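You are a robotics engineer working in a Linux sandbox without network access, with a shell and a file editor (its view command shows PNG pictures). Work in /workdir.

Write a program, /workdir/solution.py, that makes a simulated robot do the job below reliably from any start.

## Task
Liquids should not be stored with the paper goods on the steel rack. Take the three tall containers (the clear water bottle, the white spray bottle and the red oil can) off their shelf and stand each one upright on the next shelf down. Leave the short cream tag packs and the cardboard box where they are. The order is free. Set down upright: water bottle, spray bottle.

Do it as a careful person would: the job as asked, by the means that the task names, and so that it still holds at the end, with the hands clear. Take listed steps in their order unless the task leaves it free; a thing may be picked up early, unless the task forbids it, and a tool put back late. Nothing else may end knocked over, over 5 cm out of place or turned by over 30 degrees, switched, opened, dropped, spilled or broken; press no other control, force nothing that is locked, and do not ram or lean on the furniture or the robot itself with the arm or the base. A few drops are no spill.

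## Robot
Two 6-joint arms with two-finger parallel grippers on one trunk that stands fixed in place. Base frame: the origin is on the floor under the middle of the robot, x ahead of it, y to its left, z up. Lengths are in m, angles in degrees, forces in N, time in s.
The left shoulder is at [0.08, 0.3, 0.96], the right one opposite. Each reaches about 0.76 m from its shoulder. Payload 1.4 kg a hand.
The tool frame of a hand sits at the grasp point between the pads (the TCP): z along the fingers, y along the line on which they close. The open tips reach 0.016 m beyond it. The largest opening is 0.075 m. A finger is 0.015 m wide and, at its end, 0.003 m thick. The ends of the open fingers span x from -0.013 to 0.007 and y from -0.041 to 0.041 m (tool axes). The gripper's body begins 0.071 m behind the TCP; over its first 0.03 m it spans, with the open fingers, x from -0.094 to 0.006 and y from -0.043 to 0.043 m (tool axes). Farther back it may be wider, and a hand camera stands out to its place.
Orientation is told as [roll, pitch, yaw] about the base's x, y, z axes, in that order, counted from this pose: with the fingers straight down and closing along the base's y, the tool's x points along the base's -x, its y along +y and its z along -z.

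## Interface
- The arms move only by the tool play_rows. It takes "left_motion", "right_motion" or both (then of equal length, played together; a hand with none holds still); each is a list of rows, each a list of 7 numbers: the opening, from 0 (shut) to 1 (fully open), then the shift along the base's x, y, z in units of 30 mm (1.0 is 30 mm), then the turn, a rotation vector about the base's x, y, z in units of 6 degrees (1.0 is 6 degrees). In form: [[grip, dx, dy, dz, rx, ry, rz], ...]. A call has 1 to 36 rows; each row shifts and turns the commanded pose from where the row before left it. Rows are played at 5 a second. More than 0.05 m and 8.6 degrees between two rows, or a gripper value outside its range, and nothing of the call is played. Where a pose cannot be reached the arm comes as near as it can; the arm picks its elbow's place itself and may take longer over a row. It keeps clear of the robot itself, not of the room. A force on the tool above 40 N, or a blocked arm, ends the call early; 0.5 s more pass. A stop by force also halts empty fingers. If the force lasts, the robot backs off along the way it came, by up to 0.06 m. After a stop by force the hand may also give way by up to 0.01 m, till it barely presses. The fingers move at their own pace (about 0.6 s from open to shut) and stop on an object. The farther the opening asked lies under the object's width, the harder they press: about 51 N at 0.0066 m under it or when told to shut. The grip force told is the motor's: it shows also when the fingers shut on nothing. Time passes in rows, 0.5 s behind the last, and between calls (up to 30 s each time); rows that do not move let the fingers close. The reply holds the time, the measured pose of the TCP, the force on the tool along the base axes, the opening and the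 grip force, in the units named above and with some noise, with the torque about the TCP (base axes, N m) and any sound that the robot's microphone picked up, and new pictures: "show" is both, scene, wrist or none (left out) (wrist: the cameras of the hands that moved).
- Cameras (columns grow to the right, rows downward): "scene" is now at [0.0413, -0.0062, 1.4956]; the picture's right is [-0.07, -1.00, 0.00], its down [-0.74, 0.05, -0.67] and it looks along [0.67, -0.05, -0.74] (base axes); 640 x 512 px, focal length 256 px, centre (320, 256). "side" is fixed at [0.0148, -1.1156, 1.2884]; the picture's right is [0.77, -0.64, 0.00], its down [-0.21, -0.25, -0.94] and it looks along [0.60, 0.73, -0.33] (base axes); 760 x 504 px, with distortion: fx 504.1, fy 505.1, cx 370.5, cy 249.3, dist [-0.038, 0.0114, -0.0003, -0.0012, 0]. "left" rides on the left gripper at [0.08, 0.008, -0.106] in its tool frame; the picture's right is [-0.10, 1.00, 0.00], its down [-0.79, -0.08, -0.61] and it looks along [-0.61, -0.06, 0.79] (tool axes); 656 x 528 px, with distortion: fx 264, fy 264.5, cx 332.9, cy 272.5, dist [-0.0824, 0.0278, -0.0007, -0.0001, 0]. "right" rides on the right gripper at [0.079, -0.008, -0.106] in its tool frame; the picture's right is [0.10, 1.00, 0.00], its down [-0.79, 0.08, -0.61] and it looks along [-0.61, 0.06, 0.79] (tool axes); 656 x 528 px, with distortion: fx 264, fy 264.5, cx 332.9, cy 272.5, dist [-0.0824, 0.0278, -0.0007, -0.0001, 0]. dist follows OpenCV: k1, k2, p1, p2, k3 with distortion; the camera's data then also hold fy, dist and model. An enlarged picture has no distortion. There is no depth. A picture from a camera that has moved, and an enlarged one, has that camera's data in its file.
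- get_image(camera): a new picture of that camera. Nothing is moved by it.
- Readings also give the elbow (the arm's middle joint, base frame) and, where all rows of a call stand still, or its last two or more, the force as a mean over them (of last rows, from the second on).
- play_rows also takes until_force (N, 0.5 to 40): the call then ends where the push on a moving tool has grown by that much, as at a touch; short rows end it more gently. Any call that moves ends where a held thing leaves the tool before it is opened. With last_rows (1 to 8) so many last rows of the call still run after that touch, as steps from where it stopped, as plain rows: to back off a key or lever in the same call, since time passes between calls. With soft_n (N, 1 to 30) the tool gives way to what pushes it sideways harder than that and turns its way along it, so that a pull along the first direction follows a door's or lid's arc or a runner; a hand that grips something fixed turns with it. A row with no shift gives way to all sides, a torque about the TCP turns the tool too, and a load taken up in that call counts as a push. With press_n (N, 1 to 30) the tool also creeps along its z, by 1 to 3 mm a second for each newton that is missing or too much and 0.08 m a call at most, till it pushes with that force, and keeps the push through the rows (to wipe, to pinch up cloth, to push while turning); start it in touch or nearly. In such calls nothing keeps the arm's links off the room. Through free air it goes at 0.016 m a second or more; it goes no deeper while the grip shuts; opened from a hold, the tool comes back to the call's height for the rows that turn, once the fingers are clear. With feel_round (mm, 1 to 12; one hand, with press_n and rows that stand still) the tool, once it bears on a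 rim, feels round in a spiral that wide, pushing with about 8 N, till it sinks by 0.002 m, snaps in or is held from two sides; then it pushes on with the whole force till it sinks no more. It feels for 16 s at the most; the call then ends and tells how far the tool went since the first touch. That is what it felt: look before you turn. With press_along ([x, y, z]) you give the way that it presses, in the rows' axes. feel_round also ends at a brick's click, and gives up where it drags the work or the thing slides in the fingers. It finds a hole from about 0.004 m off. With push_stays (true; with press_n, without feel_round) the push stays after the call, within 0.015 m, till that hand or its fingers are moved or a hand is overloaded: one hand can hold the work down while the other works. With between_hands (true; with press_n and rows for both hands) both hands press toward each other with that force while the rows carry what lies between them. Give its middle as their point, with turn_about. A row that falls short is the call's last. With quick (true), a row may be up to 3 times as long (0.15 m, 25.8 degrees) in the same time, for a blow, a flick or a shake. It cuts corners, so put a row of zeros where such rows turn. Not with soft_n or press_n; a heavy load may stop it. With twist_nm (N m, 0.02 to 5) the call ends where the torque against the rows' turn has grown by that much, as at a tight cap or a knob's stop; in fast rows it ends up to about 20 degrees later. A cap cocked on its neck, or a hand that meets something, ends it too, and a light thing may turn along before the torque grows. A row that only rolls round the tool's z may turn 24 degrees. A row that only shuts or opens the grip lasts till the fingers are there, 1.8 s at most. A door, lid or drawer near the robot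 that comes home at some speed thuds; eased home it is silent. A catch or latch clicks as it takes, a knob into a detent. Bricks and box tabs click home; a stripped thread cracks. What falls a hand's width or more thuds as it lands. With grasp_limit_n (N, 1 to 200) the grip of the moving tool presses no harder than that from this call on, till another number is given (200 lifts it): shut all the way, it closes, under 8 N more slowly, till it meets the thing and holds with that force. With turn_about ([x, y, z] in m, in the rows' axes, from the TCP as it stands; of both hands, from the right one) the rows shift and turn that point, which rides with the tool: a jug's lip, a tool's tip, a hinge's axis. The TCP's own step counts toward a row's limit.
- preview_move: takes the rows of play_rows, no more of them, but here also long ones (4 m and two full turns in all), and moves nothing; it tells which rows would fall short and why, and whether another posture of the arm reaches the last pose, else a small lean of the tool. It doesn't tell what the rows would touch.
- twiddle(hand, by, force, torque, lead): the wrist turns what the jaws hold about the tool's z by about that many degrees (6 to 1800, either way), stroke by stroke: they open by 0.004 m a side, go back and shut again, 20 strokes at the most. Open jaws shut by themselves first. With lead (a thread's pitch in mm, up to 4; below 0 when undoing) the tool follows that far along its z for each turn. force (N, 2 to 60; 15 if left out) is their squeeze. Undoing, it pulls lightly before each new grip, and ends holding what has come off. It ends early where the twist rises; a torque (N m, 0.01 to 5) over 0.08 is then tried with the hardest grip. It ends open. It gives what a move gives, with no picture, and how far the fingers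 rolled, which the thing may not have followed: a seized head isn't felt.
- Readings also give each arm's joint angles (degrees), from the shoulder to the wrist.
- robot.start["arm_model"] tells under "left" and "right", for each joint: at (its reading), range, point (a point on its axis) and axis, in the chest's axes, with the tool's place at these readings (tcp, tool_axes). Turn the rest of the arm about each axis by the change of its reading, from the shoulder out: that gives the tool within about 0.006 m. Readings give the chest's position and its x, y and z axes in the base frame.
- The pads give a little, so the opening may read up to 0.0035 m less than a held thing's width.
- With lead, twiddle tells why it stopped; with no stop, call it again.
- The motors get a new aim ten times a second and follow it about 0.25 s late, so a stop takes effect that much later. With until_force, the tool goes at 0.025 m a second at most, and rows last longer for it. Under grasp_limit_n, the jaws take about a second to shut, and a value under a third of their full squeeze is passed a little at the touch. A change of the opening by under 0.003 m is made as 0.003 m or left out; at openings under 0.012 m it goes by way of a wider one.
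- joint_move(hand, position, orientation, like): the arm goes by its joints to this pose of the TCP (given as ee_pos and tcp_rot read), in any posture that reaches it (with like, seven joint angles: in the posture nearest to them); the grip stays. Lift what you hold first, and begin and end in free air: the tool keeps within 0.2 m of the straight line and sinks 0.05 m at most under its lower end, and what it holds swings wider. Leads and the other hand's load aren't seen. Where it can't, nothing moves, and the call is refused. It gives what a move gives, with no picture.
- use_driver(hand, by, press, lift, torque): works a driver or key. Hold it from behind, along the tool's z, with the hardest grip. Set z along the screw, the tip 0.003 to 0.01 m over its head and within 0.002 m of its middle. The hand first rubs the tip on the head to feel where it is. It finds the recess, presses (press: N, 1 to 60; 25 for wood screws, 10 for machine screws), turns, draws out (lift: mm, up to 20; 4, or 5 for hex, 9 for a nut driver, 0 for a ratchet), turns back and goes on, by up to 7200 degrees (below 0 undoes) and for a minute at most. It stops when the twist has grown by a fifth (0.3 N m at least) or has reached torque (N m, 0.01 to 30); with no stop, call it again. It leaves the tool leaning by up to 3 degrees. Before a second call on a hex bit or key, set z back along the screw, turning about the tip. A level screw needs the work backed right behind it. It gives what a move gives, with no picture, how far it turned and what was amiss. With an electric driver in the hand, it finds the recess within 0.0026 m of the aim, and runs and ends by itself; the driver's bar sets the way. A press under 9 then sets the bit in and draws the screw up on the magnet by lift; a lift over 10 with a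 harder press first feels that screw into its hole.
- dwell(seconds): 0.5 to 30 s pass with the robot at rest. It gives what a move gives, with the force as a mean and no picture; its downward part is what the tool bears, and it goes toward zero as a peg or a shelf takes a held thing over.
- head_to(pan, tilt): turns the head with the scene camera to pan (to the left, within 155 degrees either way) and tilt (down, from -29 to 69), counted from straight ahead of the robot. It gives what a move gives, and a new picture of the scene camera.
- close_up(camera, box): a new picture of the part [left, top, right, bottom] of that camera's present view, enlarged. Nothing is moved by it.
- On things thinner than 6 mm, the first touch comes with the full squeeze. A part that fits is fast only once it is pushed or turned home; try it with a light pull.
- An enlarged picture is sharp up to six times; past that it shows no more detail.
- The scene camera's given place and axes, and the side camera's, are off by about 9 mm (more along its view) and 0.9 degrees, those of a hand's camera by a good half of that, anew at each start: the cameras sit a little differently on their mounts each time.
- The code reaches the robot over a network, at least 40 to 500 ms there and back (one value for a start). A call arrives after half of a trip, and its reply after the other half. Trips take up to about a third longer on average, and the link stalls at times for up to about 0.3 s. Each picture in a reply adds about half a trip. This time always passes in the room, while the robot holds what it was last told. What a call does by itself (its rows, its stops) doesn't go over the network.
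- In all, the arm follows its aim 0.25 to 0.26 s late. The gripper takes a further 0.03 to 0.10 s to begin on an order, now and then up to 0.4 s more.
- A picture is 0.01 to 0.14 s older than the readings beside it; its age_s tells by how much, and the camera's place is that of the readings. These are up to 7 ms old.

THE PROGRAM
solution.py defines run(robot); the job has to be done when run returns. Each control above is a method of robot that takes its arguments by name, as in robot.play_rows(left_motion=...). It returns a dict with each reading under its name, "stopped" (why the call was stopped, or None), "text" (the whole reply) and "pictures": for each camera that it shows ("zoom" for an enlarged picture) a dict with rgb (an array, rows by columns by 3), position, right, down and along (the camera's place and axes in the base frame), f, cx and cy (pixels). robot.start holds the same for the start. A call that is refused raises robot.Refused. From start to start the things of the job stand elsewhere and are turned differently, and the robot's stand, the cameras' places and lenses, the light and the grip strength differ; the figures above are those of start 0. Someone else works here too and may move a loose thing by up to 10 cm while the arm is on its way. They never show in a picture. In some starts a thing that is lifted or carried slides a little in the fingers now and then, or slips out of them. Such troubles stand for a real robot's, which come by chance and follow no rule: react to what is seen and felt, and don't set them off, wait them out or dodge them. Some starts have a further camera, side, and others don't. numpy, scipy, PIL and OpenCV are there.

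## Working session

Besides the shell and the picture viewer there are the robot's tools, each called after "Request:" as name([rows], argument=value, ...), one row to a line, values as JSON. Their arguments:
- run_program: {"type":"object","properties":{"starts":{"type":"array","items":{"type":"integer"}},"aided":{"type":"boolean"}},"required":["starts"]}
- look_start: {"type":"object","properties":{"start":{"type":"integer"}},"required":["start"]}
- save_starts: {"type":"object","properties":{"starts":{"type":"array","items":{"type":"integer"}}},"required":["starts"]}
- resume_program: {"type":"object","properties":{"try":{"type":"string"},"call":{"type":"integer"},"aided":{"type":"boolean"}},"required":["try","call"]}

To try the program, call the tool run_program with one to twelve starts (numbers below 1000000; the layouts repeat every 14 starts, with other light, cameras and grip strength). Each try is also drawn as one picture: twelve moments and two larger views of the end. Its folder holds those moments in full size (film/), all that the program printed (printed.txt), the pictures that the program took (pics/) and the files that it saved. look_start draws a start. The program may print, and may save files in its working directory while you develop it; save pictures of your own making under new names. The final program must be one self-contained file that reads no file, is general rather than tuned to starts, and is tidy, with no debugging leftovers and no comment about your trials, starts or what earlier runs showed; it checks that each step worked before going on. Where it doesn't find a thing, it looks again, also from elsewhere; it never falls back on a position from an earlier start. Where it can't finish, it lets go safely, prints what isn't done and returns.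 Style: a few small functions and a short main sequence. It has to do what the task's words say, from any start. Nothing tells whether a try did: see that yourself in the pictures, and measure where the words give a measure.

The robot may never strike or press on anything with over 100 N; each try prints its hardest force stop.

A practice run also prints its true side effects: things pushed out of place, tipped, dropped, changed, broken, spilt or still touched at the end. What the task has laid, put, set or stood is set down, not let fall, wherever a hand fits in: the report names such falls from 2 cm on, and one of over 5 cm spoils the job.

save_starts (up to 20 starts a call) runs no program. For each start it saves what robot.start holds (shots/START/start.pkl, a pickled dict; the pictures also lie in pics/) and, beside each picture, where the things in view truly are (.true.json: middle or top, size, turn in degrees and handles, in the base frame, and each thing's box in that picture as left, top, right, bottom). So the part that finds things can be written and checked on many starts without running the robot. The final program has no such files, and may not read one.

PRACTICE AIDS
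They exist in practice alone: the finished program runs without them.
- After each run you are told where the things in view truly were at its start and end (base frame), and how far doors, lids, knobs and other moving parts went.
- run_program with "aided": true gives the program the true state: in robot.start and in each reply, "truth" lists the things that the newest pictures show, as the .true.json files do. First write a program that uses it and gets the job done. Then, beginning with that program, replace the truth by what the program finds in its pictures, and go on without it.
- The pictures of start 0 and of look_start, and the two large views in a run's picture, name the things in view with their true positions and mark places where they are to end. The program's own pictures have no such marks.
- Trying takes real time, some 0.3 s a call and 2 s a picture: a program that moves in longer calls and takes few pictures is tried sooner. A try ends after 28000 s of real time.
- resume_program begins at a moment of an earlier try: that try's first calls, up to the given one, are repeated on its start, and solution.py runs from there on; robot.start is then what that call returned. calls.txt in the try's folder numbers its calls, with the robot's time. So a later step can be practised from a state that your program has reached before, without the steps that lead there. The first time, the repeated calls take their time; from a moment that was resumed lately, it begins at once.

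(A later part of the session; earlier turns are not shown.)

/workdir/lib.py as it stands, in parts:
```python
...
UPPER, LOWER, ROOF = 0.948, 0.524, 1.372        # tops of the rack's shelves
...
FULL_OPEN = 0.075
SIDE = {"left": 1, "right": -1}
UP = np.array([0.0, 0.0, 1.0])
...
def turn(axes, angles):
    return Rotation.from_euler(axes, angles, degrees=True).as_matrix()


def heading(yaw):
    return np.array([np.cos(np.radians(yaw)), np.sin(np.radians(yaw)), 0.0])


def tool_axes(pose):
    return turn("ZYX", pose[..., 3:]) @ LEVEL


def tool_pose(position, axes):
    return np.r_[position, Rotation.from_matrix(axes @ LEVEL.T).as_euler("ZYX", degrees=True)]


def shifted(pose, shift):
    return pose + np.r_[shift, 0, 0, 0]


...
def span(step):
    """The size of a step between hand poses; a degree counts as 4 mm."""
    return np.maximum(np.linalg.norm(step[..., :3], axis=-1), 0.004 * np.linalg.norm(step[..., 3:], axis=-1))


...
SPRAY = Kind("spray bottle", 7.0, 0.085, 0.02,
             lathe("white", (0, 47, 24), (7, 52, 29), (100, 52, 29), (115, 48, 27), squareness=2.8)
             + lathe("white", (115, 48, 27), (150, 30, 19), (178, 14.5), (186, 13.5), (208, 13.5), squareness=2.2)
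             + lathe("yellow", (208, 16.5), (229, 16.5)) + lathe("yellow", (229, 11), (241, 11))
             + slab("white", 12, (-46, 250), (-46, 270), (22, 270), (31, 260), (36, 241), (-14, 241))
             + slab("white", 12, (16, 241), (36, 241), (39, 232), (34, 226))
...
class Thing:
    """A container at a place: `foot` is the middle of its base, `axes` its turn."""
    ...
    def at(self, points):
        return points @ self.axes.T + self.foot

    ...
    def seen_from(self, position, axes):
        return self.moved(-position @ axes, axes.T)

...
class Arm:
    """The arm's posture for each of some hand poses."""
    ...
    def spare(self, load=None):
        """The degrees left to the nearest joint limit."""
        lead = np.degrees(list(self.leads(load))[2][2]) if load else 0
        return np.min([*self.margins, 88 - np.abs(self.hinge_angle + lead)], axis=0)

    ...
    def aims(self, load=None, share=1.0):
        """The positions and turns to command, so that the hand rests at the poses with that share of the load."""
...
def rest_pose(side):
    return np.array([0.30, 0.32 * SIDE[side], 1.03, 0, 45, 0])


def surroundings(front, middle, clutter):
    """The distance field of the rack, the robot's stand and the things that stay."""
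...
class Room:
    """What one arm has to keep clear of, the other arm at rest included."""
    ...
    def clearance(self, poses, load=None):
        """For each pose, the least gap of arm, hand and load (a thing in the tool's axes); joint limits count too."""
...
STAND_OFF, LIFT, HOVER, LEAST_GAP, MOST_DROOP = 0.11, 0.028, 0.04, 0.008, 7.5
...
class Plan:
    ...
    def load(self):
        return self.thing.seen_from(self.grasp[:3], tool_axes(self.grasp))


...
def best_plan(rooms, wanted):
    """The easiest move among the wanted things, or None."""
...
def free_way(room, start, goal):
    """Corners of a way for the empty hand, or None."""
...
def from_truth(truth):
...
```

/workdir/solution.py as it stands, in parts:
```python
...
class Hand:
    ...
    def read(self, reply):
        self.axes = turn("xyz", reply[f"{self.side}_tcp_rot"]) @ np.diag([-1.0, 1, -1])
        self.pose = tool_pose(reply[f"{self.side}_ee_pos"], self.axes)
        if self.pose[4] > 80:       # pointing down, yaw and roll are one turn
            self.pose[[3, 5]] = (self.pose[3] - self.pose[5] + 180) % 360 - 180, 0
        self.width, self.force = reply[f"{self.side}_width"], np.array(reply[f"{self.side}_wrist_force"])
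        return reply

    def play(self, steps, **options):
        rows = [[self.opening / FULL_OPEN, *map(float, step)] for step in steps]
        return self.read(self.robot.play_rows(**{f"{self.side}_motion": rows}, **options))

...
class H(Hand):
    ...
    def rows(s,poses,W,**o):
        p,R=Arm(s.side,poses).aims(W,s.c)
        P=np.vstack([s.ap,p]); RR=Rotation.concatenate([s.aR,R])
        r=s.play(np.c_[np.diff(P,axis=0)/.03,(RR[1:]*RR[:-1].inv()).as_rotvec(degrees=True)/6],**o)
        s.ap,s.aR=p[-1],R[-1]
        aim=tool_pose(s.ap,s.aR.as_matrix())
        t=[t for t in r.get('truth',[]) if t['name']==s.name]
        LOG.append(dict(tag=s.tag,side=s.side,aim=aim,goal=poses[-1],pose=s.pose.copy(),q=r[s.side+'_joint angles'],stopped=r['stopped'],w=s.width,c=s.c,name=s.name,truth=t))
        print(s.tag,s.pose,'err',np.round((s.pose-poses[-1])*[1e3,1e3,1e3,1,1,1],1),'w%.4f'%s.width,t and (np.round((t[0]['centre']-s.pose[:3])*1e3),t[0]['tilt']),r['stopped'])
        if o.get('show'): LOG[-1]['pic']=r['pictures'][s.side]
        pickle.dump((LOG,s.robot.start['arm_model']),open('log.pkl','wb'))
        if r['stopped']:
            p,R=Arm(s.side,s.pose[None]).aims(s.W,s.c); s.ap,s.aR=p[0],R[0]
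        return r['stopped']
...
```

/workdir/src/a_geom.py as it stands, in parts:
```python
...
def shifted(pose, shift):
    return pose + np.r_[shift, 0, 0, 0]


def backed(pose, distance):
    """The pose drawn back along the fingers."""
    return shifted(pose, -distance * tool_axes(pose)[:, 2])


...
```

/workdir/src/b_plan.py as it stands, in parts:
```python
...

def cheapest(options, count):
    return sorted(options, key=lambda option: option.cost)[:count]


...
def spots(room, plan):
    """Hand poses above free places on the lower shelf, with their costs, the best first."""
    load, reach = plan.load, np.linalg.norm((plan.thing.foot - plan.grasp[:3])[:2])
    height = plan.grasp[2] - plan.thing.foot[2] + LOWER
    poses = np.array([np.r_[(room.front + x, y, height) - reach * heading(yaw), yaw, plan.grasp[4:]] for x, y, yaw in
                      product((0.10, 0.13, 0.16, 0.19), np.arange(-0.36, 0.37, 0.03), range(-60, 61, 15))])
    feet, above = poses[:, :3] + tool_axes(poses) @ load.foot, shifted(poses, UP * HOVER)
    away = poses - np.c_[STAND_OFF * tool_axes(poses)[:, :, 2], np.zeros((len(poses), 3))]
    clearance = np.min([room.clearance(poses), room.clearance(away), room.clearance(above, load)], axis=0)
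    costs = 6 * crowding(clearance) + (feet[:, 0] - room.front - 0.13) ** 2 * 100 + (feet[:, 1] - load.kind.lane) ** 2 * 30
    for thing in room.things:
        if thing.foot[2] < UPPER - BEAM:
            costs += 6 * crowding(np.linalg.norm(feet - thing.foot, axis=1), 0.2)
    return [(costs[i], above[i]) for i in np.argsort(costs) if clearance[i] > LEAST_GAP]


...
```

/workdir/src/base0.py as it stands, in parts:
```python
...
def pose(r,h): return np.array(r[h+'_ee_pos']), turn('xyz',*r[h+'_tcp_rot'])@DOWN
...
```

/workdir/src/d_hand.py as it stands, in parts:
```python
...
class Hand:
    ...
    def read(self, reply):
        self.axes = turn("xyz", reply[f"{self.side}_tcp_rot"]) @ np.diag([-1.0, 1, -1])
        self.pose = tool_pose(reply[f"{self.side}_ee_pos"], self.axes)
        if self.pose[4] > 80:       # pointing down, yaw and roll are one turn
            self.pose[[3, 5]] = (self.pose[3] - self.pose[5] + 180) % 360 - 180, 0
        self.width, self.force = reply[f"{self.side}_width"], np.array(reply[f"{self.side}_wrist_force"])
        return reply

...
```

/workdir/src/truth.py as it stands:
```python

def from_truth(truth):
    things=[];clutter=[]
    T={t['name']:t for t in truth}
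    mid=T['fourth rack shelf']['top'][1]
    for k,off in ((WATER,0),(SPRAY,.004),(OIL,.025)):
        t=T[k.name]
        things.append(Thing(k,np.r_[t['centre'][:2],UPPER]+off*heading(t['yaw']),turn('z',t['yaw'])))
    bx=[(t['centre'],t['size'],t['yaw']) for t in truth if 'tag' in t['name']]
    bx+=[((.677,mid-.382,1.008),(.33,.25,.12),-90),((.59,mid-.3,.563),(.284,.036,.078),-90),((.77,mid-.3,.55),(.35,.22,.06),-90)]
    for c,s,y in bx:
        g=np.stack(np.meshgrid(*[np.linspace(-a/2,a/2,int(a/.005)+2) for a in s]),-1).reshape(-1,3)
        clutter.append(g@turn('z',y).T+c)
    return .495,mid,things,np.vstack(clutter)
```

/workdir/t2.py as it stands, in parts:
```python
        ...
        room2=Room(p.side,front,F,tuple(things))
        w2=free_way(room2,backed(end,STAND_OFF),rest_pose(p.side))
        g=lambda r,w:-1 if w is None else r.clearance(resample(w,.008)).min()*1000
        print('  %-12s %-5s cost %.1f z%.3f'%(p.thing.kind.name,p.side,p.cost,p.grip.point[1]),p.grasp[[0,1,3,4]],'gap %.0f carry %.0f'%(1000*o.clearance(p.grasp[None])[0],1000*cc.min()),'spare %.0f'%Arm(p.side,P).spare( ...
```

```bash
cd /workdir && cat > t8.py <<'E'
from lib import *
import json,time,sys
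np.set_printoptions(linewidth=250,precision=3,suppress=True)
front,mid,things,cl=from_truth(json.load(open(f'shots/5/pics/000_scene.true.json'))['things'])
F=surroundings(front,mid,cl); room=Room('left',front,F,())
th=Thing(SPRAY,np.array([.6,.1,UPPER]),np.eye(3))
for z,p in ((.186,-15),(.186,-10),(.186,-6),(.186,-3),(.186,0),(.085,14)):
    g=np.r_[th.at(np.array([0,0,z])),0,p,0]; load=th.seen_from(g[:3],tool_axes(g))
    P=np.array([(x,y,LOWER+z,yaw,p,0) for x,y,yaw in product(np.arange(.58,.75,.02),np.arange(-.3,.4,.03),range(-75,76,5))])
    away=P-np.c_[STAND_OFF*tool_axes(P)[:,:,2],np.zeros((len(P),3))]
    c=np.c_[room.clearance(P),room.clearance(away),room.clearance(shifted(P,UP*HOVER),load),.008+.004*Arm('left',P).spare(load)]
    print('z',z,'p',p)
    for nm,sc in (('all',c.min(1)),('noaway',c[:,[0,2,3]].min(1))):
        print('  ',nm,(sc>.008).sum(),(sc>.02).sum(),[(P[i][[0,1,3]].round(2).tolist(),(c[i]*1000).astype(int).tolist()) for i in np.argsort(-sc)[:4]])
E
python3 t8.py
```

```text
z 0.186 p -15
   all 0 0 [([0.66, 0.03, 15.0], [-21, -20, 18, -21]), ([0.72, 0.18, -45.0], [-21, -21, 18, -21]), ([0.62, -0.09, -65.0], [-21, -22, 17, -21]), ([0.74, 0.24, 25.0], [-21, -22, 17, -21])]
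   noaway 84 0 [([0.7, 0.03, -25.0], [16, -53, 16, 16]), ([0.7, 0.03, -20.0], [16, -53, 16, 16]), ([0.72, 0.09, -10.0], [16, -52, 16, 16]), ([0.72, 0.09, -25.0], [16, -53, 16, 16])]
z 0.186 p -10
   all 0 0 [([0.72, 0.36, 45.0], [-2, -3, 34, -2]), ([0.66, -0.0, 10.0], [-1, -3, 35, -1]), ([0.66, -0.03, -60.0], [-3, -3, 32, -3]), ([0.68, 0.06, -60.0], [-1, -3, 35, -1])]
   noaway 498 237 [([0.7, 0.03, -15.0], [36, -37, 34, 36]), ([0.68, -0.0, -10.0], [34, -33, 34, 34]), ([0.74, 0.15, -15.0], [36, -38, 34, 36]), ([0.74, 0.15, -10.0], [36, -38, 34, 36])]
z 0.186 p -6
   all 80 0 [([0.72, 0.36, 45.0], [17, 17, 29, 17]), ([0.62, -0.03, -75.0], [17, 17, 33, 17]), ([0.68, 0.06, -60.0], [18, 16, 33, 18]), ([0.66, -0.0, 10.0], [17, 16, 33, 17])]
   noaway 1000 685 [([0.6, -0.12, -25.0], [54, -26, 41, 46]), ([0.6, -0.12, -20.0], [49, -18, 41, 53]), ([0.62, -0.0, 15.0], [48, -3, 41, 48]), ([0.62, -0.06, -5.0], [59, -13, 41, 48])]
z 0.186 p -3
   all 406 126 [([0.62, 0.03, 25.0], [50, 29, 32, 50]), ([0.62, -0.06, 5.0], [34, 28, 40, 34]), ([0.62, -0.03, 10.0], [49, 28, 36, 49]), ([0.64, -0.0, 15.0], [36, 38, 27, 36])]
   noaway 1422 1024 [([0.58, -0.15, -20.0], [43, 5, 41, 51]), ([0.58, -0.15, -25.0], [52, -4, 41, 62]), ([0.58, -0.15, -30.0], [58, -11, 41, 60]), ([0.58, -0.15, -35.0], [63, -16, 41, 56])]
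z 0.186 p 0
   all 892 79 [([0.6, 0.03, 20.0], [63, 35, 34, 61]), ([0.6, -0.15, -20.0], [34, 34, 34, 34]), ([0.6, 0.03, 25.0], [63, 32, 34, 78]), ([0.6, -0.0, 25.0], [56, 30, 34, 56])]
   noaway 1864 242 [([0.58, -0.15, -25.0], [57, 12, 41, 70]), ([0.58, -0.15, -20.0], [48, 23, 41, 59]), ([0.58, -0.03, 20.0], [57, 13, 41, 67]), ([0.58, -0.03, 25.0], [43, 8, 41, 43])]
z 0.085 p 14
   all 1422 109 [([0.58, 0.06, 15.0], [37, 44, 41, 106]), ([0.58, 0.06, 10.0], [37, 37, 41, 92]), ([0.58, 0.06, 5.0], [37, 37, 41, 74]), ([0.58, 0.03, 15.0], [37, 38, 41, 97])]
   noaway 1942 158 [([0.58, 0.12, 15.0], [37, 44, 41, 68]), ([0.58, 0.12, 10.0], [37, 28, 41, 51]), ([0.58, 0.06, 15.0], [37, 44, 41, 106]), ([0.58, 0.15, 15.0], [37, 34, 41, 49])]
```

```bash
cd /workdir && python3 - <<'E'
p='src/a_geom.py'; s=open(p).read()
s=s.replace("return shifted(pose, -distance * tool_axes(pose)[:, 2])","return shifted(pose, -distance * tool_axes(pose)[..., 2])")
s=s.replace("return pose + np.r_[shift, 0, 0, 0]","return pose + np.concatenate([shift, np.zeros_like(shift)], -1)")
open(p,'w').write(s)
p='src/b_plan.py'; s=open(p).read()
s=s.replace("""    away = poses - np.c_[STAND_OFF * tool_axes(poses)[:, :, 2], np.zeros((len(poses), 3))]
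""","")
s=s.replace("room.clearance(away)","room.clearance(withdrawn(poses))")
s=s.replace('''def cheapest(options''','''def withdrawn(pose):
    """The pose after leaving a container; fingers that pointed upward are lowered on the way, to spare the wrist."""
    return backed(np.maximum(pose, (-np.inf,) * 4 + (5, -np.inf)), STAND_OFF)


def cheapest(options''')
s=s.replace("product((0.10, 0.13, 0.16, 0.19),","product((0.10, 0.13, 0.16, 0.19, 0.22),")
open(p,'w').write(s)
p='t2.py'; s=open(p).read()
s=s.replace("backed(end,STAND_OFF)","withdrawn(end)")
open(p,'w').write(s)
E
cat src/a_geom.py src/b_plan.py src/truth.py > lib.py; (python3 t2.py 0 1 2 3 4 5 6 > o1.txt & python3 t2.py 7 8 9 10 11 12 13 > o2.txt; wait); cat o1.txt o2.txt | grep -E 'start|spray|NONE'
```

```text
start 0
  spray bottle right cost 1.9 z0.186 [ 0.652  0.025  9.    -6.   ] gap 65 carry 28 spare 7 tilt 15 droop [ 6.9 11.8] legs 0.32 0.66 -> [0.651 0.03  0.   ] ways 69 41 5.4s
start 1
  spray bottle left  cost 6.0 z0.186 [  0.709   0.107  26.    -10.   ] gap 33 carry 21 spare 3 tilt 21 droop [ 7.1 12.5] legs 0.47 0.67 -> [ 0.621 -0.06   0.   ] ways 37 44 2.8s
start 2
  spray bottle right cost 1.3 z0.186 [ 0.587  0.054 17.125 -6.   ] gap 65 carry 28 spare 8 tilt 15 droop [ 7.2 11.8] legs 0.26 0.66 -> [  0.625   0.    -15.   ] ways 68 44 4.7s
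start 3
  spray bottle left  cost 1.9 z0.186 [ 0.699  0.031  0.438 -6.   ] gap 60 carry 28 spare 7 tilt 12 droop [ 7.3 13.2] legs 0.34 0.73 -> [ 0.595 -0.03  15.   ] ways 59 34 5.0s
start 4
  spray bottle left  cost 1.6 z0.186 [  0.635   0.022 -33.875  -6.   ] gap 65 carry 28 spare 8 tilt 12 droop [ 7.1 13.6] legs 0.26 0.69 -> [ 0.595 -0.03  15.   ] ways 66 34 5.0s
start 5
  spray bottle right cost 2.5 z0.186 [ 0.598 -0.019 -4.375 -6.   ] gap 60 carry 28 spare 7 tilt 13 droop [ 5.7 12.5] legs 0.42 0.57 -> [  0.595   0.03  -15.   ] ways 67 34 5.7s
start 6
  spray bottle left  cost 1.4 z0.186 [  0.564   0.111 -14.562  -6.   ] gap 72 carry 28 spare 8 tilt 11 droop [ 7.3 13.6] legs 0.29 0.68 -> [ 0.625 -0.06   0.   ] ways 70 44 5.4s
start 7
  spray bottle left  cost 1.6 z0.186 [ 0.638  0.13  -1.188 -6.   ] gap 65 carry 28 spare 8 tilt 11 droop [ 7.5 12.5] legs 0.32 0.79 -> [ 0.595 -0.03  15.   ] ways 70 34 4.8s
start 8
  spray bottle right cost 2.0 z0.186 [ 0.679 -0.04  46.25  -6.   ] gap 65 carry 28 spare 7 tilt 14 droop [ 5.8 11.4] legs 0.32 0.67 -> [  0.625   0.    -15.   ] ways 58 44 4.8s
start 9
  spray bottle right cost 2.0 z0.186 [ 0.647  0.029 33.    -6.   ] gap 65 carry 28 spare 7 tilt 15 droop [ 6.8 12.8] legs 0.25 0.67 -> [0.621 0.06  0.   ] ways 61 44 5.0s
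start 10
  spray bottle left  cost 3.0 z0.186 [ 0.622  0.148  3.    -6.   ] gap 65 carry 28 spare 6 tilt 14 droop [ 7.  13.4] legs 0.35 0.79 -> [ 0.651 -0.03   0.   ] ways 69 41 4.8s
start 11
  spray bottle right cost 3.8 z0.186 [  0.64   -0.118 -16.     -6.   ] gap 65 carry 28 spare 7 tilt 12 droop [ 6.4 13.3] legs 0.40 0.64 -> [0.591 0.09  0.   ] ways 69 27 5.1s
start 12
  spray bottle left  cost 1.6 z0.186 [ 0.577  0.041 10.    -6.   ] gap 70 carry 28 spare 8 tilt 10 droop [ 7.  14.1] legs 0.38 0.72 -> [ 0.621 -0.001 15.   ] ways 68 44 4.8s
start 13
  spray bottle left  cost 1.6 z0.186 [  0.596   0.065 -39.062  -6.   ] gap 47 carry 28 spare 7 tilt 14 droop [ 5.3 13.7] legs 0.25 0.68 -> [ 0.625 -0.06   0.   ] ways 72 44 4.7s
```

```bash
cd /workdir && cat > src/d_hand.py <<'E'

# ---------------------------------------------------------------- the hands

SLOW, EASY, BRISK, FASTEST = 0.011, 0.02, 0.032, 0.046     # metres a row; a degree counts as 5.5 mm


class Hand:
    """An arm that is led so as to come to rest at `aim` while it bears `share` of its `load`."""

    def __init__(self, robot, side):
        self.robot, self.side, self.opening = robot, side, FULL_OPEN
        self.load, self.share = None, 0.0
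        self.read(robot.start)
        self.aim = self.pose

    def read(self, reply):
        self.axes = turn("xyz", reply[f"{self.side}_tcp_rot"]) @ np.diag([-1.0, 1, -1])
        self.pose = tool_pose(reply[f"{self.side}_ee_pos"], self.axes)
        if self.pose[4] > 80:       # pointing down, yaw and roll are one turn
            self.pose[[3, 5]] = (self.pose[3] - self.pose[5] + 180) % 360 - 180, 0
        self.width = reply[f"{self.side}_width"]

    def steps(self, path):
        """Shifts and turns of the command between rows of (pose, share)."""
        places, turns = Arm(self.side, path[:, :6]).aims(self.load, path[:, 6])
        return np.c_[np.diff(places, axis=0), (turns[1:] * turns[:-1].inv()).as_rotvec(degrees=True)]

    def play(self, steps, **options):
        rows = np.c_[np.full(len(steps), self.opening / FULL_OPEN), steps[:, :3] / 0.03, steps[:, 3:] / 6]
        reply = self.robot.play_rows(**{f"{self.side}_motion": rows.tolist()}, **options)
        self.read(reply)
        return reply["stopped"]

    def move(self, corners, paces, shares=None, **options):
        """Go through the corners, each with its pace and share of the load. Returns why it stopped, or None."""
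        corners = np.atleast_2d(corners)
        shares = np.broadcast_to(self.share if shares is None else shares, len(corners))
        knots = np.c_[np.vstack([self.aim, corners]), np.r_[self.share, shares]]
        path = np.vstack([knots[0], *(np.linspace(a, b, 41)[1:] for a, b in zip(knots, knots[1:]))])
        paces = np.repeat(np.broadcast_to(paces, len(corners)), 40)
        time = np.r_[0, np.cumsum(span(self.steps(path) * np.repeat((1, 1.4), 3)) / paces + 1e-6)]
        count = np.ceil(time[-1])
        if self.load:       # a loaded arm droops so far that it counts as blocked wherever a call ends
            count = max(min(count, 34), np.ceil(time[-1] * paces.max() / FASTEST))
        ticks = np.convolve(np.pad(np.linspace(0, time[-1], int(count) + 1), 2, "edge"), (0.25, 0.5, 0.25), "valid")
        path = np.array([np.interp(ticks, time, column) for column in path.T]).T
        for first in range(0, len(path) - 1, 36):
            if stopped := self.play(self.steps(path[first:first + 37]), **options):
                self.aim, self.share = self.pose, 0.0
                return stopped
        self.aim, self.share = path[-1, :6], path[-1, 6]
        return None

    def set_opening(self, opening, rows=4, **options):
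        self.opening = min(opening, FULL_OPEN)
        return self.play(np.zeros((rows, 6)), **options)
E
cat > src/aided.py <<'E'
import pickle
np.set_printoptions(linewidth=250,precision=3,suppress=True)
class Spy:
    def __init__(s,robot):
        s.robot=robot; s.start=robot.start; s.log=[]; s.tag=''; s.T={}; s.n=0; s.Refused=robot.Refused; s.note(robot.start,'start'); s.name=''
    def note(s,r,call):
        k={}
        for t in r.get('truth',[]):
            if 'tag' in t['name']: 
                if s.n==0: s.T['tag%d'%len(s.T)]=t
            else: s.T[t['name']]=t
        s.log.append(dict(n=s.n,call=call,tag=s.tag,name=getattr(s,'name',''),**{a:b for a,b in r.items() if a not in('pictures','arm_model')},pics=list(r.get('pictures') or {})))
        s.last=r; s.n+=1
    def __getattr__(s,call):
        def f(**o):
            r=getattr(s.robot,call)(**o); s.note(r,call); return r
        return f
    def save(s): pickle.dump(s.log,open('log.pkl','wb'))
def say(R,h,tag):
    R.log[-1].update(tag=tag,side=h.side,aim=h.aim,pose=h.pose,share=h.share)
    t=R.T.get(R.name); e=(h.pose-h.aim)*[1e3,1e3,1e3,1,1,1]
    print('%3d %-8s'%(R.n-1,tag),h.pose,'err',e.round(0),'w%.1f'%(1e3*h.width),t and '%s tilt %d yaw %d'%(((t['centre']-h.pose[:3])*1e3).round(0),t['tilt'],t['yaw']),R.last['stopped'] or '',R.last.get('sound') or '')
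    R.save()
def things_of(R):
    front,mid,things,cl=from_truth(list(R.T.values()))
    return [replace(t,foot=np.r_[t.foot[:2],UPPER if R.T[t.kind.name]['centre'][2]>.9 else LOWER]) for t in things]
def head(R,tag,zoom=True):
    R.tag=tag; R.head_to(pan=0,tilt=46)
    if zoom: R.close_up(camera='scene',box=[160,90,480,346])
def job(R,h,room,p):
    g=p.grasp; sg=SIDE[p.side]; W=dict(show='wrist')
    def moved():
        t=[t for t in things_of(R) if t.kind is p.thing.kind][0]
        if np.linalg.norm(t.foot-p.thing.foot)>.008: print('MOVED',p.thing.foot,t.foot,p.thing.yaw,t.yaw); return True
    h.opening=p.grip.opening
    h.move(free_way(room,h.aim,backed(g,STAND_OFF))[1:],BRISK,show='both'); say(R,h,'standoff')
    if moved(): return
    h.move(backed(g,.05),EASY,**W); say(R,h,'near')
    if moved(): h.move(backed(g,STAND_OFF),EASY); return
    h.move(g,SLOW,**W); say(R,h,'at')
    if moved(): h.move(backed(g,STAND_OFF),EASY); return
    h.set_opening(0,5,**W); say(R,h,'shut')
    h.load=p.load; c=p.carry
    st=h.move([g,*c[:3]],[EASY,SLOW,EASY,BRISK],1.0,show='both'); say(R,h,'halt')
    if h.width<p.grip.widths[0]*.6:
        print('LOST'); print(R.last['text']); h.load=None; h.share=0; h.set_opening(FULL_OPEN); head(R,'lost'); h.move(shifted(h.aim,-.05*heading(h.aim[3])),SLOW); return
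    end=shifted(c[-1],-UP*HOVER)
    st=h.move([h.aim,*c[3:],end,end],[EASY,BRISK,BRISK,BRISK,SLOW,EASY],[1,1,1,1,1,0],**W); say(R,h,'landed')
    if h.width<p.grip.widths[0]*.6: print('LOST'); print(R.last['text'])
    h.load=None
    h.move(np.r_[h.pose[:3],h.aim[3:]],SLOW); say(R,h,'relaxed')
    h.set_opening(h.width+.008,3); say(R,h,'loose')
    h.set_opening(p.grip.opening,3,**W); say(R,h,'open')
    h.move(withdrawn(h.aim),SLOW,**W); say(R,h,'away')
def run(robot):
    R=Spy(robot)
    hands={s:Hand(R,s) for s in SIDE}
    for h in hands.values(): h.move(rest_pose(h.side),BRISK)
    head(R,'survey')
    front,mid,things,cl=from_truth(list(R.T.values())); F=surroundings(front,mid,cl)
    for attempt in range(6):
        things=things_of(R); rooms={s:Room(s,front,F,tuple(things)) for s in SIDE}
        wanted=[t for t in things if t.foot[2]>.9 and R.T[t.kind.name]['tilt']<10]
        if not wanted: break
        p=best_plan(rooms,wanted)
        if p is None: print('NO PLAN'); break
        h=hands[p.side]; R.name=p.thing.kind.name; print(R.name,p.side,p.grip.point,p.grasp,'cost %.1f'%p.cost)
        R.log[-1]['plan']=dict(name=R.name,side=p.side,grip=p.grip.__dict__,grasp=p.grasp,carry=p.carry)
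        job(R,h,rooms[p.side],p)
        way=free_way(Room(p.side,front,F,tuple(things_of(R))),h.aim,rest_pose(p.side))
        if way is None: print('NO WAY'); break
        h.move(way[1:],BRISK); say(R,h,'rest')
        head(R,'look')
    R.save()
E
cat lib.py src/d_hand.py src/aided.py > solution.py && python3 -m py_compile solution.py
```

```text
(no output)
```

Request:
run_program(starts=[0,1], aided=true)

```text
start 0: the program crashed; ended at 14 s after 5 calls; force stops 0; side effects: none; picture: runs/016_start0/film.png
truly, at the start (base frame, m): water bottle middle [0.72, 0.18, 1.054], turned 107.0 degrees; fourth rack shelf top [0.715, -0.15, 0.524], turned -90.0 degrees; spray bottle middle [0.652, 0.025, 1.083], turned 9.0 degrees; oil can middle [0.626, -0.12, 1.041], turned 0.0 degrees; small tag pack middle [0.626, 0.265, 0.966], turned -3.0 degrees; small tag pack middle [0.626, 0.35, 0.966], turned -4.0 degrees; extra large tag pack middle [0.626, -0.245, 0.966], turned 3.0 degrees
truly, at the end (base frame, m): water bottle middle [0.72, 0.18, 1.054], turned 107.0 degrees; fourth rack shelf top [0.715, -0.15, 0.524], turned -90.0 degrees; spray bottle middle [0.652, 0.025, 1.083], turned 9.0 degrees; oil can middle [0.626, -0.12, 1.041], turned 0.0 degrees; lid middle [0.72, 0.18, 1.158], turned 107.0 degrees; small tag pack middle [0.626, 0.265, 0.966], turned -3.0 degrees; spray bottle trigger middle [0.615, 0.019, 1.173], turned to -0.0 degrees (shut 0.0, open 20.0); small tag pack middle [0.626, 0.35, 0.966], turned -4.0 degrees; medium tag pack middle [0.846, 0.21, 0.966], turned -90.0 degrees; medium tag pack middle [0.846, 0.09, 0.966], turned -90.0 degrees; duct tape middle [0.575, 0.171, 1.396], turned -84.0 degrees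; large tag pack middle [0.846, -0.03, 0.966], turned -90.0 degrees; extra large tag pack middle [0.626, -0.245, 0.966], turned 3.0 degrees; masking tape middle [0.576, 0.342, 1.384], turned -76.0 degrees; duct tape middle [0.576, 0.036, 1.396], turned -77.0 degrees; large tag pack middle [0.846, -0.15, 0.966], turned -90.0 degrees
truly, parts that move: spray bottle trigger turns from 0 (shut) to 20 (open) degrees: -0 at the start, -0 to -0 on the way, -0 at the end
water bottle left (0, 0.104) [ 0.72   0.18   1.052  2.484 18.     0.   ] cost 1.2
  5 standoff [ 0.612  0.177  1.087  2.867 18.499 -0.201] err [-3.  2.  1.  0.  0. -0.] w75.1 [108.   3. -32.] tilt 0 yaw 107  
Traceback (most recent call last):
  File "solution.py", line 597, in run
    job(R,h,rooms[p.side],p)
    ~~~^^^^^^^^^^^^^^^^^^^^^
  File "solution.py", line 564, in job
    h.move(free_way(room,h.aim,backed(g,STAND_OFF))[1:],BRISK,show='both'); say(R,h,'standoff')
                                                                            ~~~^^^^^^^^^^^^^^^^
  File "solution.py", line 551, in say
    R.save()
    ~~~~~~^^
  File "solution.py", line 546, in save
    def save(s): pickle.dump(s.log,open('log.pkl','wb'))
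                 ~~~~~~~~~~~^^^^^^^^^^^^^^^^^^^^^^^^^^^^
AttributeError: Can't get local object 'Spy.__getattr__.<locals>.f'

start 1: the program crashed; ended at 14 s after 5 calls; force stops 0; side effects: none; picture: runs/016_start1/film.png
truly, at the start (base frame, m): water bottle middle [0.567, 0.147, 1.054], turned 124.0 degrees; fourth rack shelf top [0.715, -0.15, 0.524], turned -90.0 degrees; spray bottle middle [0.709, 0.107, 1.083], turned 29.0 degrees; oil can middle [0.592, -0.082, 1.041], turned -77.0 degrees; small tag pack middle [0.697, 0.265, 0.966], turned -3.0 degrees; extra large tag pack middle [0.697, -0.245, 0.966], turned 3.0 degrees; small tag pack middle [0.697, 0.35, 0.966], turned -4.0 degrees; lid middle [0.567, 0.147, 1.158], turned 124.0 degrees
truly, at the end (base frame, m): water bottle middle [0.567, 0.147, 1.054], turned 124.0 degrees; fourth rack shelf top [0.715, -0.15, 0.524], turned -90.0 degrees; spray bottle middle [0.709, 0.107, 1.083], turned 29.0 degrees; oil can middle [0.592, -0.082, 1.041], turned -77.0 degrees; lid middle [0.567, 0.147, 1.158], turned 124.0 degrees; spray bottle trigger middle [0.677, 0.089, 1.173], turned to -0.0 degrees (shut 0.0, open 20.0); small tag pack middle [0.697, 0.265, 0.966], turned -3.0 degrees; duct tape middle [0.575, 0.171, 1.396], turned -84.0 degrees; small tag pack middle [0.697, 0.35, 0.966], turned -4.0 degrees; duct tape middle [0.576, 0.036, 1.396], turned -77.0 degrees; masking tape middle [0.576, 0.342, 1.384], turned -76.0 degrees; extra large tag pack middle [0.697, -0.245, 0.966], turned 3.0 degrees; packing carton middle [0.677, -0.532, 1.008], turned -90.0 degrees
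truly, parts that move: spray bottle trigger turns from 0 (shut) to 20 (open) degrees: -0 at the start, -0 to -0 on the way, -0 at the end
water bottle left (0, 0.104) [ 0.567  0.147  1.052  2.065 18.     0.   ] cost 0.9
  5 standoff [ 0.46   0.146  1.083  1.471 18.999 -0.172] err [-3.  2. -3. -1.  1. -0.] w75.0 [107.   1. -29.] tilt 0 yaw 124  
Traceback (most recent call last):
  File "solution.py", line 597, in run
    job(R,h,rooms[p.side],p)
    ~~~^^^^^^^^^^^^^^^^^^^^^
  File "solution.py", line 564, in job
    h.move(free_way(room,h.aim,backed(g,STAND_OFF))[1:],BRISK,show='both'); say(R,h,'standoff')
                                                                            ~~~^^^^^^^^^^^^^^^^
  File "solution.py", line 551, in say
    R.save()
    ~~~~~~^^
  File "solution.py", line 546, in save
    def save(s): pickle.dump(s.log,open('log.pkl','wb'))
                 ~~~~~~~~~~~^^^^^^^^^^^^^^^^^^^^^^^^^^^^
AttributeError: Can't get local object 'Spy.__getattr__.<locals>.f'
```

```bash
cd /workdir && sed -i "s/s.Refused=robot.Refused; s.note(robot.start,'start'); s.name=''/s.Refused=robot.Refused; s.name=''; s.note(robot.start,'start')/" src/aided.py && cat lib.py src/d_hand.py src/aided.py > solution.py
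```

```text
(no output)
```

Request:
run_program(starts=[0,1], aided=true)

```text
start 0: the program ran to its end; ended at 126 s after 43 calls; force stops 0; side effects: none; picture: runs/017_start0/film.png
truly, at the start (base frame, m): water bottle middle [0.72, 0.18, 1.054], turned 107.0 degrees; fourth rack shelf top [0.715, -0.15, 0.524], turned -90.0 degrees; spray bottle middle [0.652, 0.025, 1.083], turned 9.0 degrees; oil can middle [0.626, -0.12, 1.041], turned 0.0 degrees; small tag pack middle [0.626, 0.265, 0.966], turned -3.0 degrees; small tag pack middle [0.626, 0.35, 0.966], turned -4.0 degrees; extra large tag pack middle [0.626, -0.245, 0.966], turned 3.0 degrees
truly, at the end (base frame, m): water bottle middle [0.624, 0.215, 0.63], turned 134.0 degrees; fourth rack shelf top [0.715, -0.15, 0.524], turned -90.0 degrees; spray bottle middle [0.601, 0.025, 0.659], turned -16.0 degrees; oil can middle [0.548, -0.125, 0.617], turned -27.0 degrees; small tag pack middle [0.626, 0.35, 0.966], turned -4.0 degrees; small tag pack middle [0.626, 0.265, 0.966], turned -3.0 degrees; extra large tag pack middle [0.626, -0.245, 0.966], turned 3.0 degrees; packing carton middle [0.677, -0.532, 1.008], turned -90.0 degrees; lid middle [0.624, 0.215, 0.734], turned 134.0 degrees
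truly, parts that move: spray bottle trigger turns from 0 (shut) to 20 (open) degrees: -0 at the start, -0 to -0 on the way, -0 at the end
.  0. -1. -1.  0.  0.] w7.5 [ 41.   1. -82.] tilt 0 yaw -1  
 22 halt     [ 0.354 -0.05   1.157 56.122  9.196  0.275] err [ 2. -1. -2. -1.  1.  0.] w7.5 [ 13.  14. -91.] tilt 17 yaw 55  
 23 landed   [  0.545  -0.115   0.716 -30.586   7.173   1.825] err [ 6.  3. 16. -1. -1.  2.] w7.5 [ 19. -12. -87.] tilt 14 yaw -31  
 24 relaxed  [  0.546  -0.115   0.716 -30.523   7.613   1.158] err [ 0.  1.  1. -1. -0.  1.] w7.5 [ 18. -12. -87.] tilt 14 yaw -31  
 25 loose    [  0.544  -0.116   0.713 -30.591   8.199   0.13 ] err [-1. -0. -3. -1.  0.  0.] w15.4 [ 15.  -8. -90.] tilt 6 yaw -31  
 26 open     [  0.544  -0.116   0.713 -30.594   8.2     0.086] err [-1. -0. -2. -1.  0.  0.] w40.3 [ 12. -13. -90.] tilt 6 yaw -28  
 27 away     [  0.451  -0.062   0.725 -30.428   8.692  -0.367] err [-0. -1. -6. -0.  1. -0.] w40.3 [  97.  -63. -108.] tilt 0 yaw -27  
 28 rest     [ 0.299 -0.319  1.025 -0.973 45.699 -0.41 ] err [-1.  1. -5. -1.  1. -0.] w40.3 [ 249.  194. -408.] tilt 0 yaw -27  
spray bottle right (-0.004, 0.186) [ 0.652  0.025  1.134  9.    -6.     0.   ] cost 2.0
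 31 standoff [ 0.543  0.004  1.12   8.291 -5.397  0.189] err [-1. -4. -2. -1.  1.  0.] w54.5 [109.  21. -37.] tilt 0 yaw 9  
 32 near     [ 0.601  0.016  1.132  8.295 -6.099  0.096] err [-2. -2.  3. -1. -0.  0.] w54.5 [ 51.   9. -49.] tilt 0 yaw 9  
 33 at       [ 0.649  0.025  1.139  8.398 -6.2    0.043] err [-3. -1.  5. -1. -0.  0.] w54.5 [  3.   1. -56.] tilt 0 yaw 9  
 34 shut     [ 0.65   0.023  1.14   8.185 -6.294  0.265] err [-2. -2.  6. -1. -0.  0.] w29.3 [  2.   3. -57.] tilt 1 yaw 9  
 35 halt     [ 0.399  0.083  1.167 83.696 -6.555  1.814] err [  6.   2. -13.  -2.   2.   2.] w29.3 [ -1.   9. -60.] tilt 2 yaw 85  
 36 landed   [  0.594   0.032   0.717 -15.825  -6.082   0.47 ] err [ 2.  1.  7. -1. -0.  0.] w29.3 [  4.  -5. -57.] tilt 1 yaw -15  
 37 relaxed  [  0.595   0.031   0.717 -15.837  -6.061   0.693] err [ 1. -1.  0. -1. -0.  1.] w29.3 [  4.  -5. -58.] tilt 1 yaw -15  
 38 loose    [  0.594   0.03    0.717 -15.837  -6.059   0.704] err [ 1. -2. -0. -1. -0.  1.] w37.4 [  7.  -5. -58.] tilt 0 yaw -16  
 39 open     [  0.594   0.03    0.717 -15.838  -6.058   0.714] err [ 1. -2. -0. -1. -0.  1.] w54.2 [  7.  -5. -58.] tilt 0 yaw -16  
 40 away     [  0.488   0.059   0.719 -15.227   5.368  -0.585] err [ 1. -2. -8. -0.  0. -1.] w54.2 [112. -34. -60.] tilt 0 yaw -16  
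 41 rest     [ 0.301 -0.319  1.027 -0.872 45.599 -0.408] err [ 1.  1. -3. -1.  1. -0.] w54.2 [ 300.  344. -368.] tilt 0 yaw -16

start 1: the program ran to its end; ended at 128 s after 43 calls; force stops 0; side effects: none; picture: runs/017_start1/film.png
truly, at the start (base frame, m): water bottle middle [0.567, 0.147, 1.054], turned 124.0 degrees; fourth rack shelf top [0.715, -0.15, 0.524], turned -90.0 degrees; spray bottle middle [0.709, 0.107, 1.083], turned 29.0 degrees; oil can middle [0.592, -0.082, 1.041], turned -77.0 degrees; small tag pack middle [0.697, 0.265, 0.966], turned -3.0 degrees; extra large tag pack middle [0.697, -0.245, 0.966], turned 3.0 degrees; small tag pack middle [0.697, 0.35, 0.966], turned -4.0 degrees; lid middle [0.567, 0.147, 1.158], turned 124.0 degrees
truly, at the end (base frame, m): water bottle middle [0.624, 0.138, 0.63], turned 76.0 degrees; fourth rack shelf top [0.715, -0.15, 0.524], turned -90.0 degrees; spray bottle middle [0.613, -0.044, 0.659], turned 12.0 degrees; oil can middle [0.586, -0.197, 0.617], turned -40.0 degrees; small tag pack middle [0.697, 0.35, 0.966], turned -4.0 degrees; small tag pack middle [0.697, 0.265, 0.966], turned -3.0 degrees; extra large tag pack middle [0.697, -0.245, 0.966], turned 3.0 degrees; packing carton middle [0.677, -0.532, 1.008], turned -90.0 degrees
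truly, parts that move: spray bottle trigger turns from 0 (shut) to 20 (open) degrees: -0 at the start, -0 to -0 on the way, -0 at the end
6] err [ 1.  2.  4. -0.  0.  1.] w7.6 [  6. -40. -87.] tilt 0 yaw -77  
 22 halt     [  0.392  -0.053   1.132 -95.811   2.229  -0.568] err [ 6.  1. -8.  0.  1. -1.] w7.4 [-17. -36. -89.] tilt 7 yaw -95  
 23 landed   [  0.576  -0.183   0.725 -30.3    -0.005  -0.9  ] err [ 7. -6. 25. -0. -3. -1.] w7.2 [ 15. -20. -95.] tilt 15 yaw -31  
 24 relaxed  [  0.578  -0.185   0.729 -30.206   1.308  -0.5  ] err [ 1. -1.  3. -0. -2. -0.] w7.2 [ 12. -18. -99.] tilt 16 yaw -31  
 25 loose    [  0.577  -0.184   0.724 -30.304   2.392  -0.197] err [ 1. -1. -2. -0. -1. -0.] w15.2 [   8.  -17. -100.] tilt 7 yaw -30  
 26 open     [  0.575  -0.182   0.717 -30.299   3.7     0.032] err [-1.  1. -8. -0.  1.  0.] w40.2 [ 14. -17. -97.] tilt 3 yaw -39  
 27 away     [  0.483  -0.124   0.724 -30.46    6.664   0.692] err [  1.   4. -11.  -0.   2.   1.] w40.2 [ 103.  -73. -107.] tilt 0 yaw -40  
 28 rest     [ 0.302  0.32   1.028 -0.413 45.498 -0.509] err [ 2.  0. -2. -0.  0. -1.] w40.2 [ 284. -517. -411.] tilt 0 yaw -40  
spray bottle left (-0.004, 0.186) [  0.709   0.107   1.134  26.    -10.      0.   ] cost 8.7
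 31 standoff [ 0.613  0.062  1.119 25.399 -9.6    0.017] err [ 1.  3.  4. -1.  0.  0.] w54.2 [ 96.  45. -36.] tilt 0 yaw 29  
 32 near     [ 0.662  0.085  1.131 25.928 -9.995 -0.317] err [-2. -0.  6. -0.  0. -0.] w54.2 [ 46.  22. -48.] tilt 0 yaw 29  
 33 at       [ 0.706  0.106  1.14  25.929 -9.994 -0.335] err [-3. -1.  6. -0.  0. -0.] w54.2 [  3.   1. -57.] tilt 0 yaw 29  
 34 shut     [ 0.707  0.108  1.139 25.771 -9.895  0.332] err [-2.  1.  6. -0.  0.  0.] w29.4 [  3.  -2. -56.] tilt 1 yaw 30  
 35 halt     [  0.357  -0.061   1.16  -85.438  -9.874  -0.715] err [ 2.  2. -4.  0.  1. -1.] w29.2 [ -9.  -5. -59.] tilt 3 yaw -81  
 36 landed   [ 0.597 -0.031  0.72  14.765 -9.992  0.405] err [ 6.  0. 10. -0.  0.  0.] w28.6 [ 13.  -1. -60.] tilt 5 yaw 22  
 37 relaxed  [ 0.598 -0.03   0.721 14.788 -9.699  0.137] err [ 1.  1.  1. -0.  0.  0.] w28.6 [ 12.  -1. -61.] tilt 5 yaw 22  
 38 loose    [ 0.598 -0.031  0.719 14.063 -9.791  0.432] err [ 1. -0. -1. -1.  0.  0.] w36.8 [ 17.  -3. -59.] tilt 3 yaw 22  
 39 open     [ 0.599 -0.032  0.72  14.264 -9.691  0.427] err [ 2. -1.  1. -1.  0.  0.] w53.6 [ 18.  -9. -61.] tilt 0 yaw 22  
 40 away     [ 0.493 -0.056  0.723 14.629  5.466  0.615] err [ 2.  4. -7. -0.  0.  1.] w53.6 [120.  12. -64.] tilt 0 yaw 12  
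 41 rest     [ 0.301  0.319  1.027 -0.228 45.499 -0.305] err [ 1. -1. -3. -0.  0. -0.] w53.6 [ 312. -363. -368.] tilt 0 yaw 12
```

```bash
cd /workdir && head -22 runs/017_start0/printed.txt | cut -c1-170; head -22 runs/017_start1/printed.txt | cut -c1-170; ls runs/017_start0/pics/*.png | xargs -n1 basename | tr '\n' ' '
```

```text
water bottle left (0, 0.104) [ 0.72   0.18   1.052  2.484 18.     0.   ] cost 1.2
  5 standoff [ 0.612  0.177  1.087  2.684 18.3   -0.099] err [-3.  2.  2.  0.  0. -0.] w75.1 [108.   3. -33.] tilt 0 yaw 107  
  6 near     [ 0.671  0.177  1.071  2.771 17.399 -0.188] err [-2. -1.  4.  0. -1. -0.] w75.1 [ 49.   3. -17.] tilt 0 yaw 107  
  7 at       [ 0.72   0.179  1.059  2.862 17.298 -0.249] err [-0. -1.  7.  0. -1. -0.] w75.1 [ 0.  1. -5.] tilt 0 yaw 107  
  8 shut     [ 0.72   0.178  1.059  2.609 17.39  -0.595] err [-0. -2.  7.  0. -1. -1.] w58.0 [ 0.  0. -4.] tilt 2 yaw 106  
  9 halt     [  0.432   0.061   1.099 -73.006  20.394   0.521] err [ 5.  2. -2.  1.  0.  1.] w58.0 [ 4.  6. -1.] tilt 2 yaw 31  
 10 landed   [ 0.626  0.209  0.631 30.539 17.896 -0.388] err [ 1. -1.  3.  1. -0. -0.] w58.0 [ 2.  1. -0.] tilt 3 yaw 134  
 11 relaxed  [ 0.627  0.209  0.632 30.539 17.896 -0.388] err [ 0.  0.  0.  1. -0. -0.] w58.0 [ 1.  1. -1.] tilt 3 yaw 134  
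 12 loose    [ 0.625  0.211  0.631 30.931 18.099  0.196] err [-1.  2. -1.  1.  0.  0.] w65.8 [-0.  3.  0.] tilt 1 yaw 134  
 13 open     [ 0.625  0.211  0.631 30.842 18.098  0.261] err [-1.  1. -1.  1.  0.  0.] w74.8 [-1.  4. -1.] tilt 0 yaw 134  
 14 away     [ 0.534  0.159  0.658 30.478 18.67   1.082] err [-2.  2. -8.  0.  1.  1.] w74.8 [ 90.  56. -28.] tilt 0 yaw 134  
 15 rest     [ 0.3    0.32   1.026  0.485 45.4    0.203] err [ 1. -1. -4.  0.  0.  0.] w74.8 [ 324. -105. -396.] tilt 0 yaw 134  
oil can right (-0.064, 0.176) [ 0.587 -0.12   1.124  0.     8.     0.   ] cost 1.3
 18 standoff [ 0.477 -0.122  1.137 -0.212  8.498 -0.164] err [-1. -2. -3. -0.  0. -0.] w40.0 [149.   2. -96.] tilt 0 yaw 0  
 19 near     [ 0.533 -0.121  1.128 -0.604  8.8   -0.046] err [-4. -1. -3. -1.  1. -0.] w40.0 [ 93.   1. -87.] tilt 0 yaw 0  
 20 at       [ 0.583 -0.12   1.123 -0.591  8.599  0.121] err [-4.  0. -1. -1.  1.  0.] w40.0 [ 43.  -0. -82.] tilt 0 yaw 0  
 21 shut     [ 0.584 -0.12   1.123 -0.585  8.397  0.207] err [-3.  0. -1. -1.  0.  0.] w7.5 [ 41.   1. -82.] tilt 0 yaw -1  
 22 halt     [ 0.354 -0.05   1.157 56.122  9.196  0.275] err [ 2. -1. -2. -1.  1.  0.] w7.5 [ 13.  14. -91.] tilt 17 yaw 55  
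 23 landed   [  0.545  -0.115   0.716 -30.586   7.173   1.825] err [ 6.  3. 16. -1. -1.  2.] w7.5 [ 19. -12. -87.] tilt 14 yaw -31  
 24 relaxed  [  0.546  -0.115   0.716 -30.523   7.613   1.158] err [ 0.  1.  1. -1. -0.  1.] w7.5 [ 18. -12. -87.] tilt 14 yaw -31  
 25 loose    [  0.544  -0.116   0.713 -30.591   8.199   0.13 ] err [-1. -0. -3. -1.  0.  0.] w15.4 [ 15.  -8. -90.] tilt 6 yaw -31  
 26 open     [  0.544  -0.116   0.713 -30.594   8.2     0.086] err [-1. -0. -2. -1.  0.  0.] w40.3 [ 12. -13. -90.] tilt 6 yaw -28  
water bottle left (0, 0.104) [ 0.567  0.147  1.052  2.065 18.     0.   ] cost 0.9
  5 standoff [ 0.46   0.145  1.082  1.506 19.1    0.035] err [-3.  2. -4. -1.  1.  0.] w75.0 [107.   2. -28.] tilt 0 yaw 124  
  6 near     [ 0.516  0.145  1.064  1.612 19.     0.069] err [-3. -1. -3. -0.  1.  0.] w75.0 [ 51.   2. -10.] tilt 0 yaw 124  
  7 at       [ 0.564  0.146  1.05   1.6   19.    -0.   ] err [-3. -1. -2. -0.  1. -0.] w75.0 [3. 1. 4.] tilt 0 yaw 124  
  8 shut     [ 0.564  0.148  1.051  1.963 18.896  0.377] err [-3.  1. -1. -0.  1.  0.] w60.2 [ 3. -2.  4.] tilt 1 yaw 124  
  9 halt     [  0.406   0.123   1.056 -41.154  19.398  -0.317] err [ 1. -1. -0. -0.  1. -0.] w59.8 [-0. -5.  1.] tilt 4 yaw 81  
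 10 landed   [  0.629   0.147   0.638 -45.641  17.596   0.381] err [ 4. -3. 10. -1. -0.  0.] w59.6 [ 3. -5. -6.] tilt 5 yaw 76  
 11 relaxed  [  0.63    0.146   0.639 -45.741  17.596   0.381] err [ 0. -1.  1. -1. -0.  0.] w59.6 [ 3. -4. -7.] tilt 5 yaw 76  
 12 loose    [  0.628   0.146   0.636 -45.921  18.2    -0.132] err [-1. -1. -2. -1.  0. -0.] w67.6 [ 1. -4. -4.] tilt 3 yaw 76  
 13 open     [  0.628   0.146   0.636 -45.942  18.198  -0.263] err [-2. -1. -2. -1.  0. -0.] w74.6 [-2. -7. -5.] tilt 1 yaw 76  
 14 away     [  0.552   0.219   0.663 -45.511  19.161  -1.253] err [-4. -2. -9. -1.  1. -1.] w74.6 [ 72. -81. -33.] tilt 0 yaw 76  
 15 rest     [ 0.3    0.318  1.028 -1.159 45.697 -0.615] err [-0. -2. -2. -1.  1. -1.] w74.6 [ 324. -180. -398.] tilt 0 yaw 76  
oil can left (-0.064, 0.176) [  0.583  -0.044   1.124 -77.      3.      0.   ] cost 1.9
 18 standoff [  0.558   0.065   1.13  -76.8     3.5    -0.012] err [-1.  2.  0.  0.  0. -0.] w39.6 [  34. -147.  -89.] tilt 0 yaw -77  
 19 near     [  0.572   0.006   1.129 -77.381   3.124   0.693] err [ 0.  2.  2. -0.  0.  1.] w39.6 [ 20. -88. -88.] tilt 0 yaw -77  
 20 at       [  0.584  -0.042   1.128 -77.477   3.085   0.851] err [ 1.  2.  4. -0.  0.  1.] w39.6 [  8. -40. -87.] tilt 0 yaw -77  
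 21 shut     [  0.584  -0.042   1.128 -77.382   3.028   0.666] err [ 1.  2.  4. -0.  0.  1.] w7.6 [  6. -40. -87.] tilt 0 yaw -77  
 22 halt     [  0.392  -0.053   1.132 -95.811   2.229  -0.568] err [ 6.  1. -8.  0.  1. -1.] w7.4 [-17. -36. -89.] tilt 7 yaw -95  
 23 landed   [  0.576  -0.183   0.725 -30.3    -0.005  -0.9  ] err [ 7. -6. 25. -0. -3. -1.] w7.2 [ 15. -20. -95.] tilt 15 yaw -31  
 24 relaxed  [  0.578  -0.185   0.729 -30.206   1.308  -0.5  ] err [ 1. -1.  3. -0. -2. -0.] w7.2 [ 12. -18. -99.] tilt 16 yaw -31  
 25 loose    [  0.577  -0.184   0.724 -30.304   2.392  -0.197] err [ 1. -1. -2. -0. -1. -0.] w15.2 [   8.  -17. -100.] tilt 7 yaw -30  
 26 open     [  0.575  -0.182   0.717 -30.299   3.7     0.032] err [-1.  1. -8. -0.  1.  0.] w40.2 [ 14. -17. -97.] tilt 3 yaw -39  
000_left.png 000_right.png 000_scene.png 000_side.png 004_scene.png 005_zoom.png 006_left.png 006_scene.png 007_left.png 008_left.png 009_left.png 011_left.png 011_scene.png 012_left.png 016_left.png 017_left.png 020_scene.png 021_zoom.png 022_right.png 022_scene.png 023_right.png 024_right.png 025_right.png 027_right.png 027_scene.png 028_right.png 032_right.png 033_right.png 036_scene.png 037_zoom.png 038_right.png 038_scene.png 039_right.png 040_right.png 041_right.png 043_right.png 043_scene.png 044_right.png 048_right.png 049_right.png 052_scene.png 053_zoom.png 
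```

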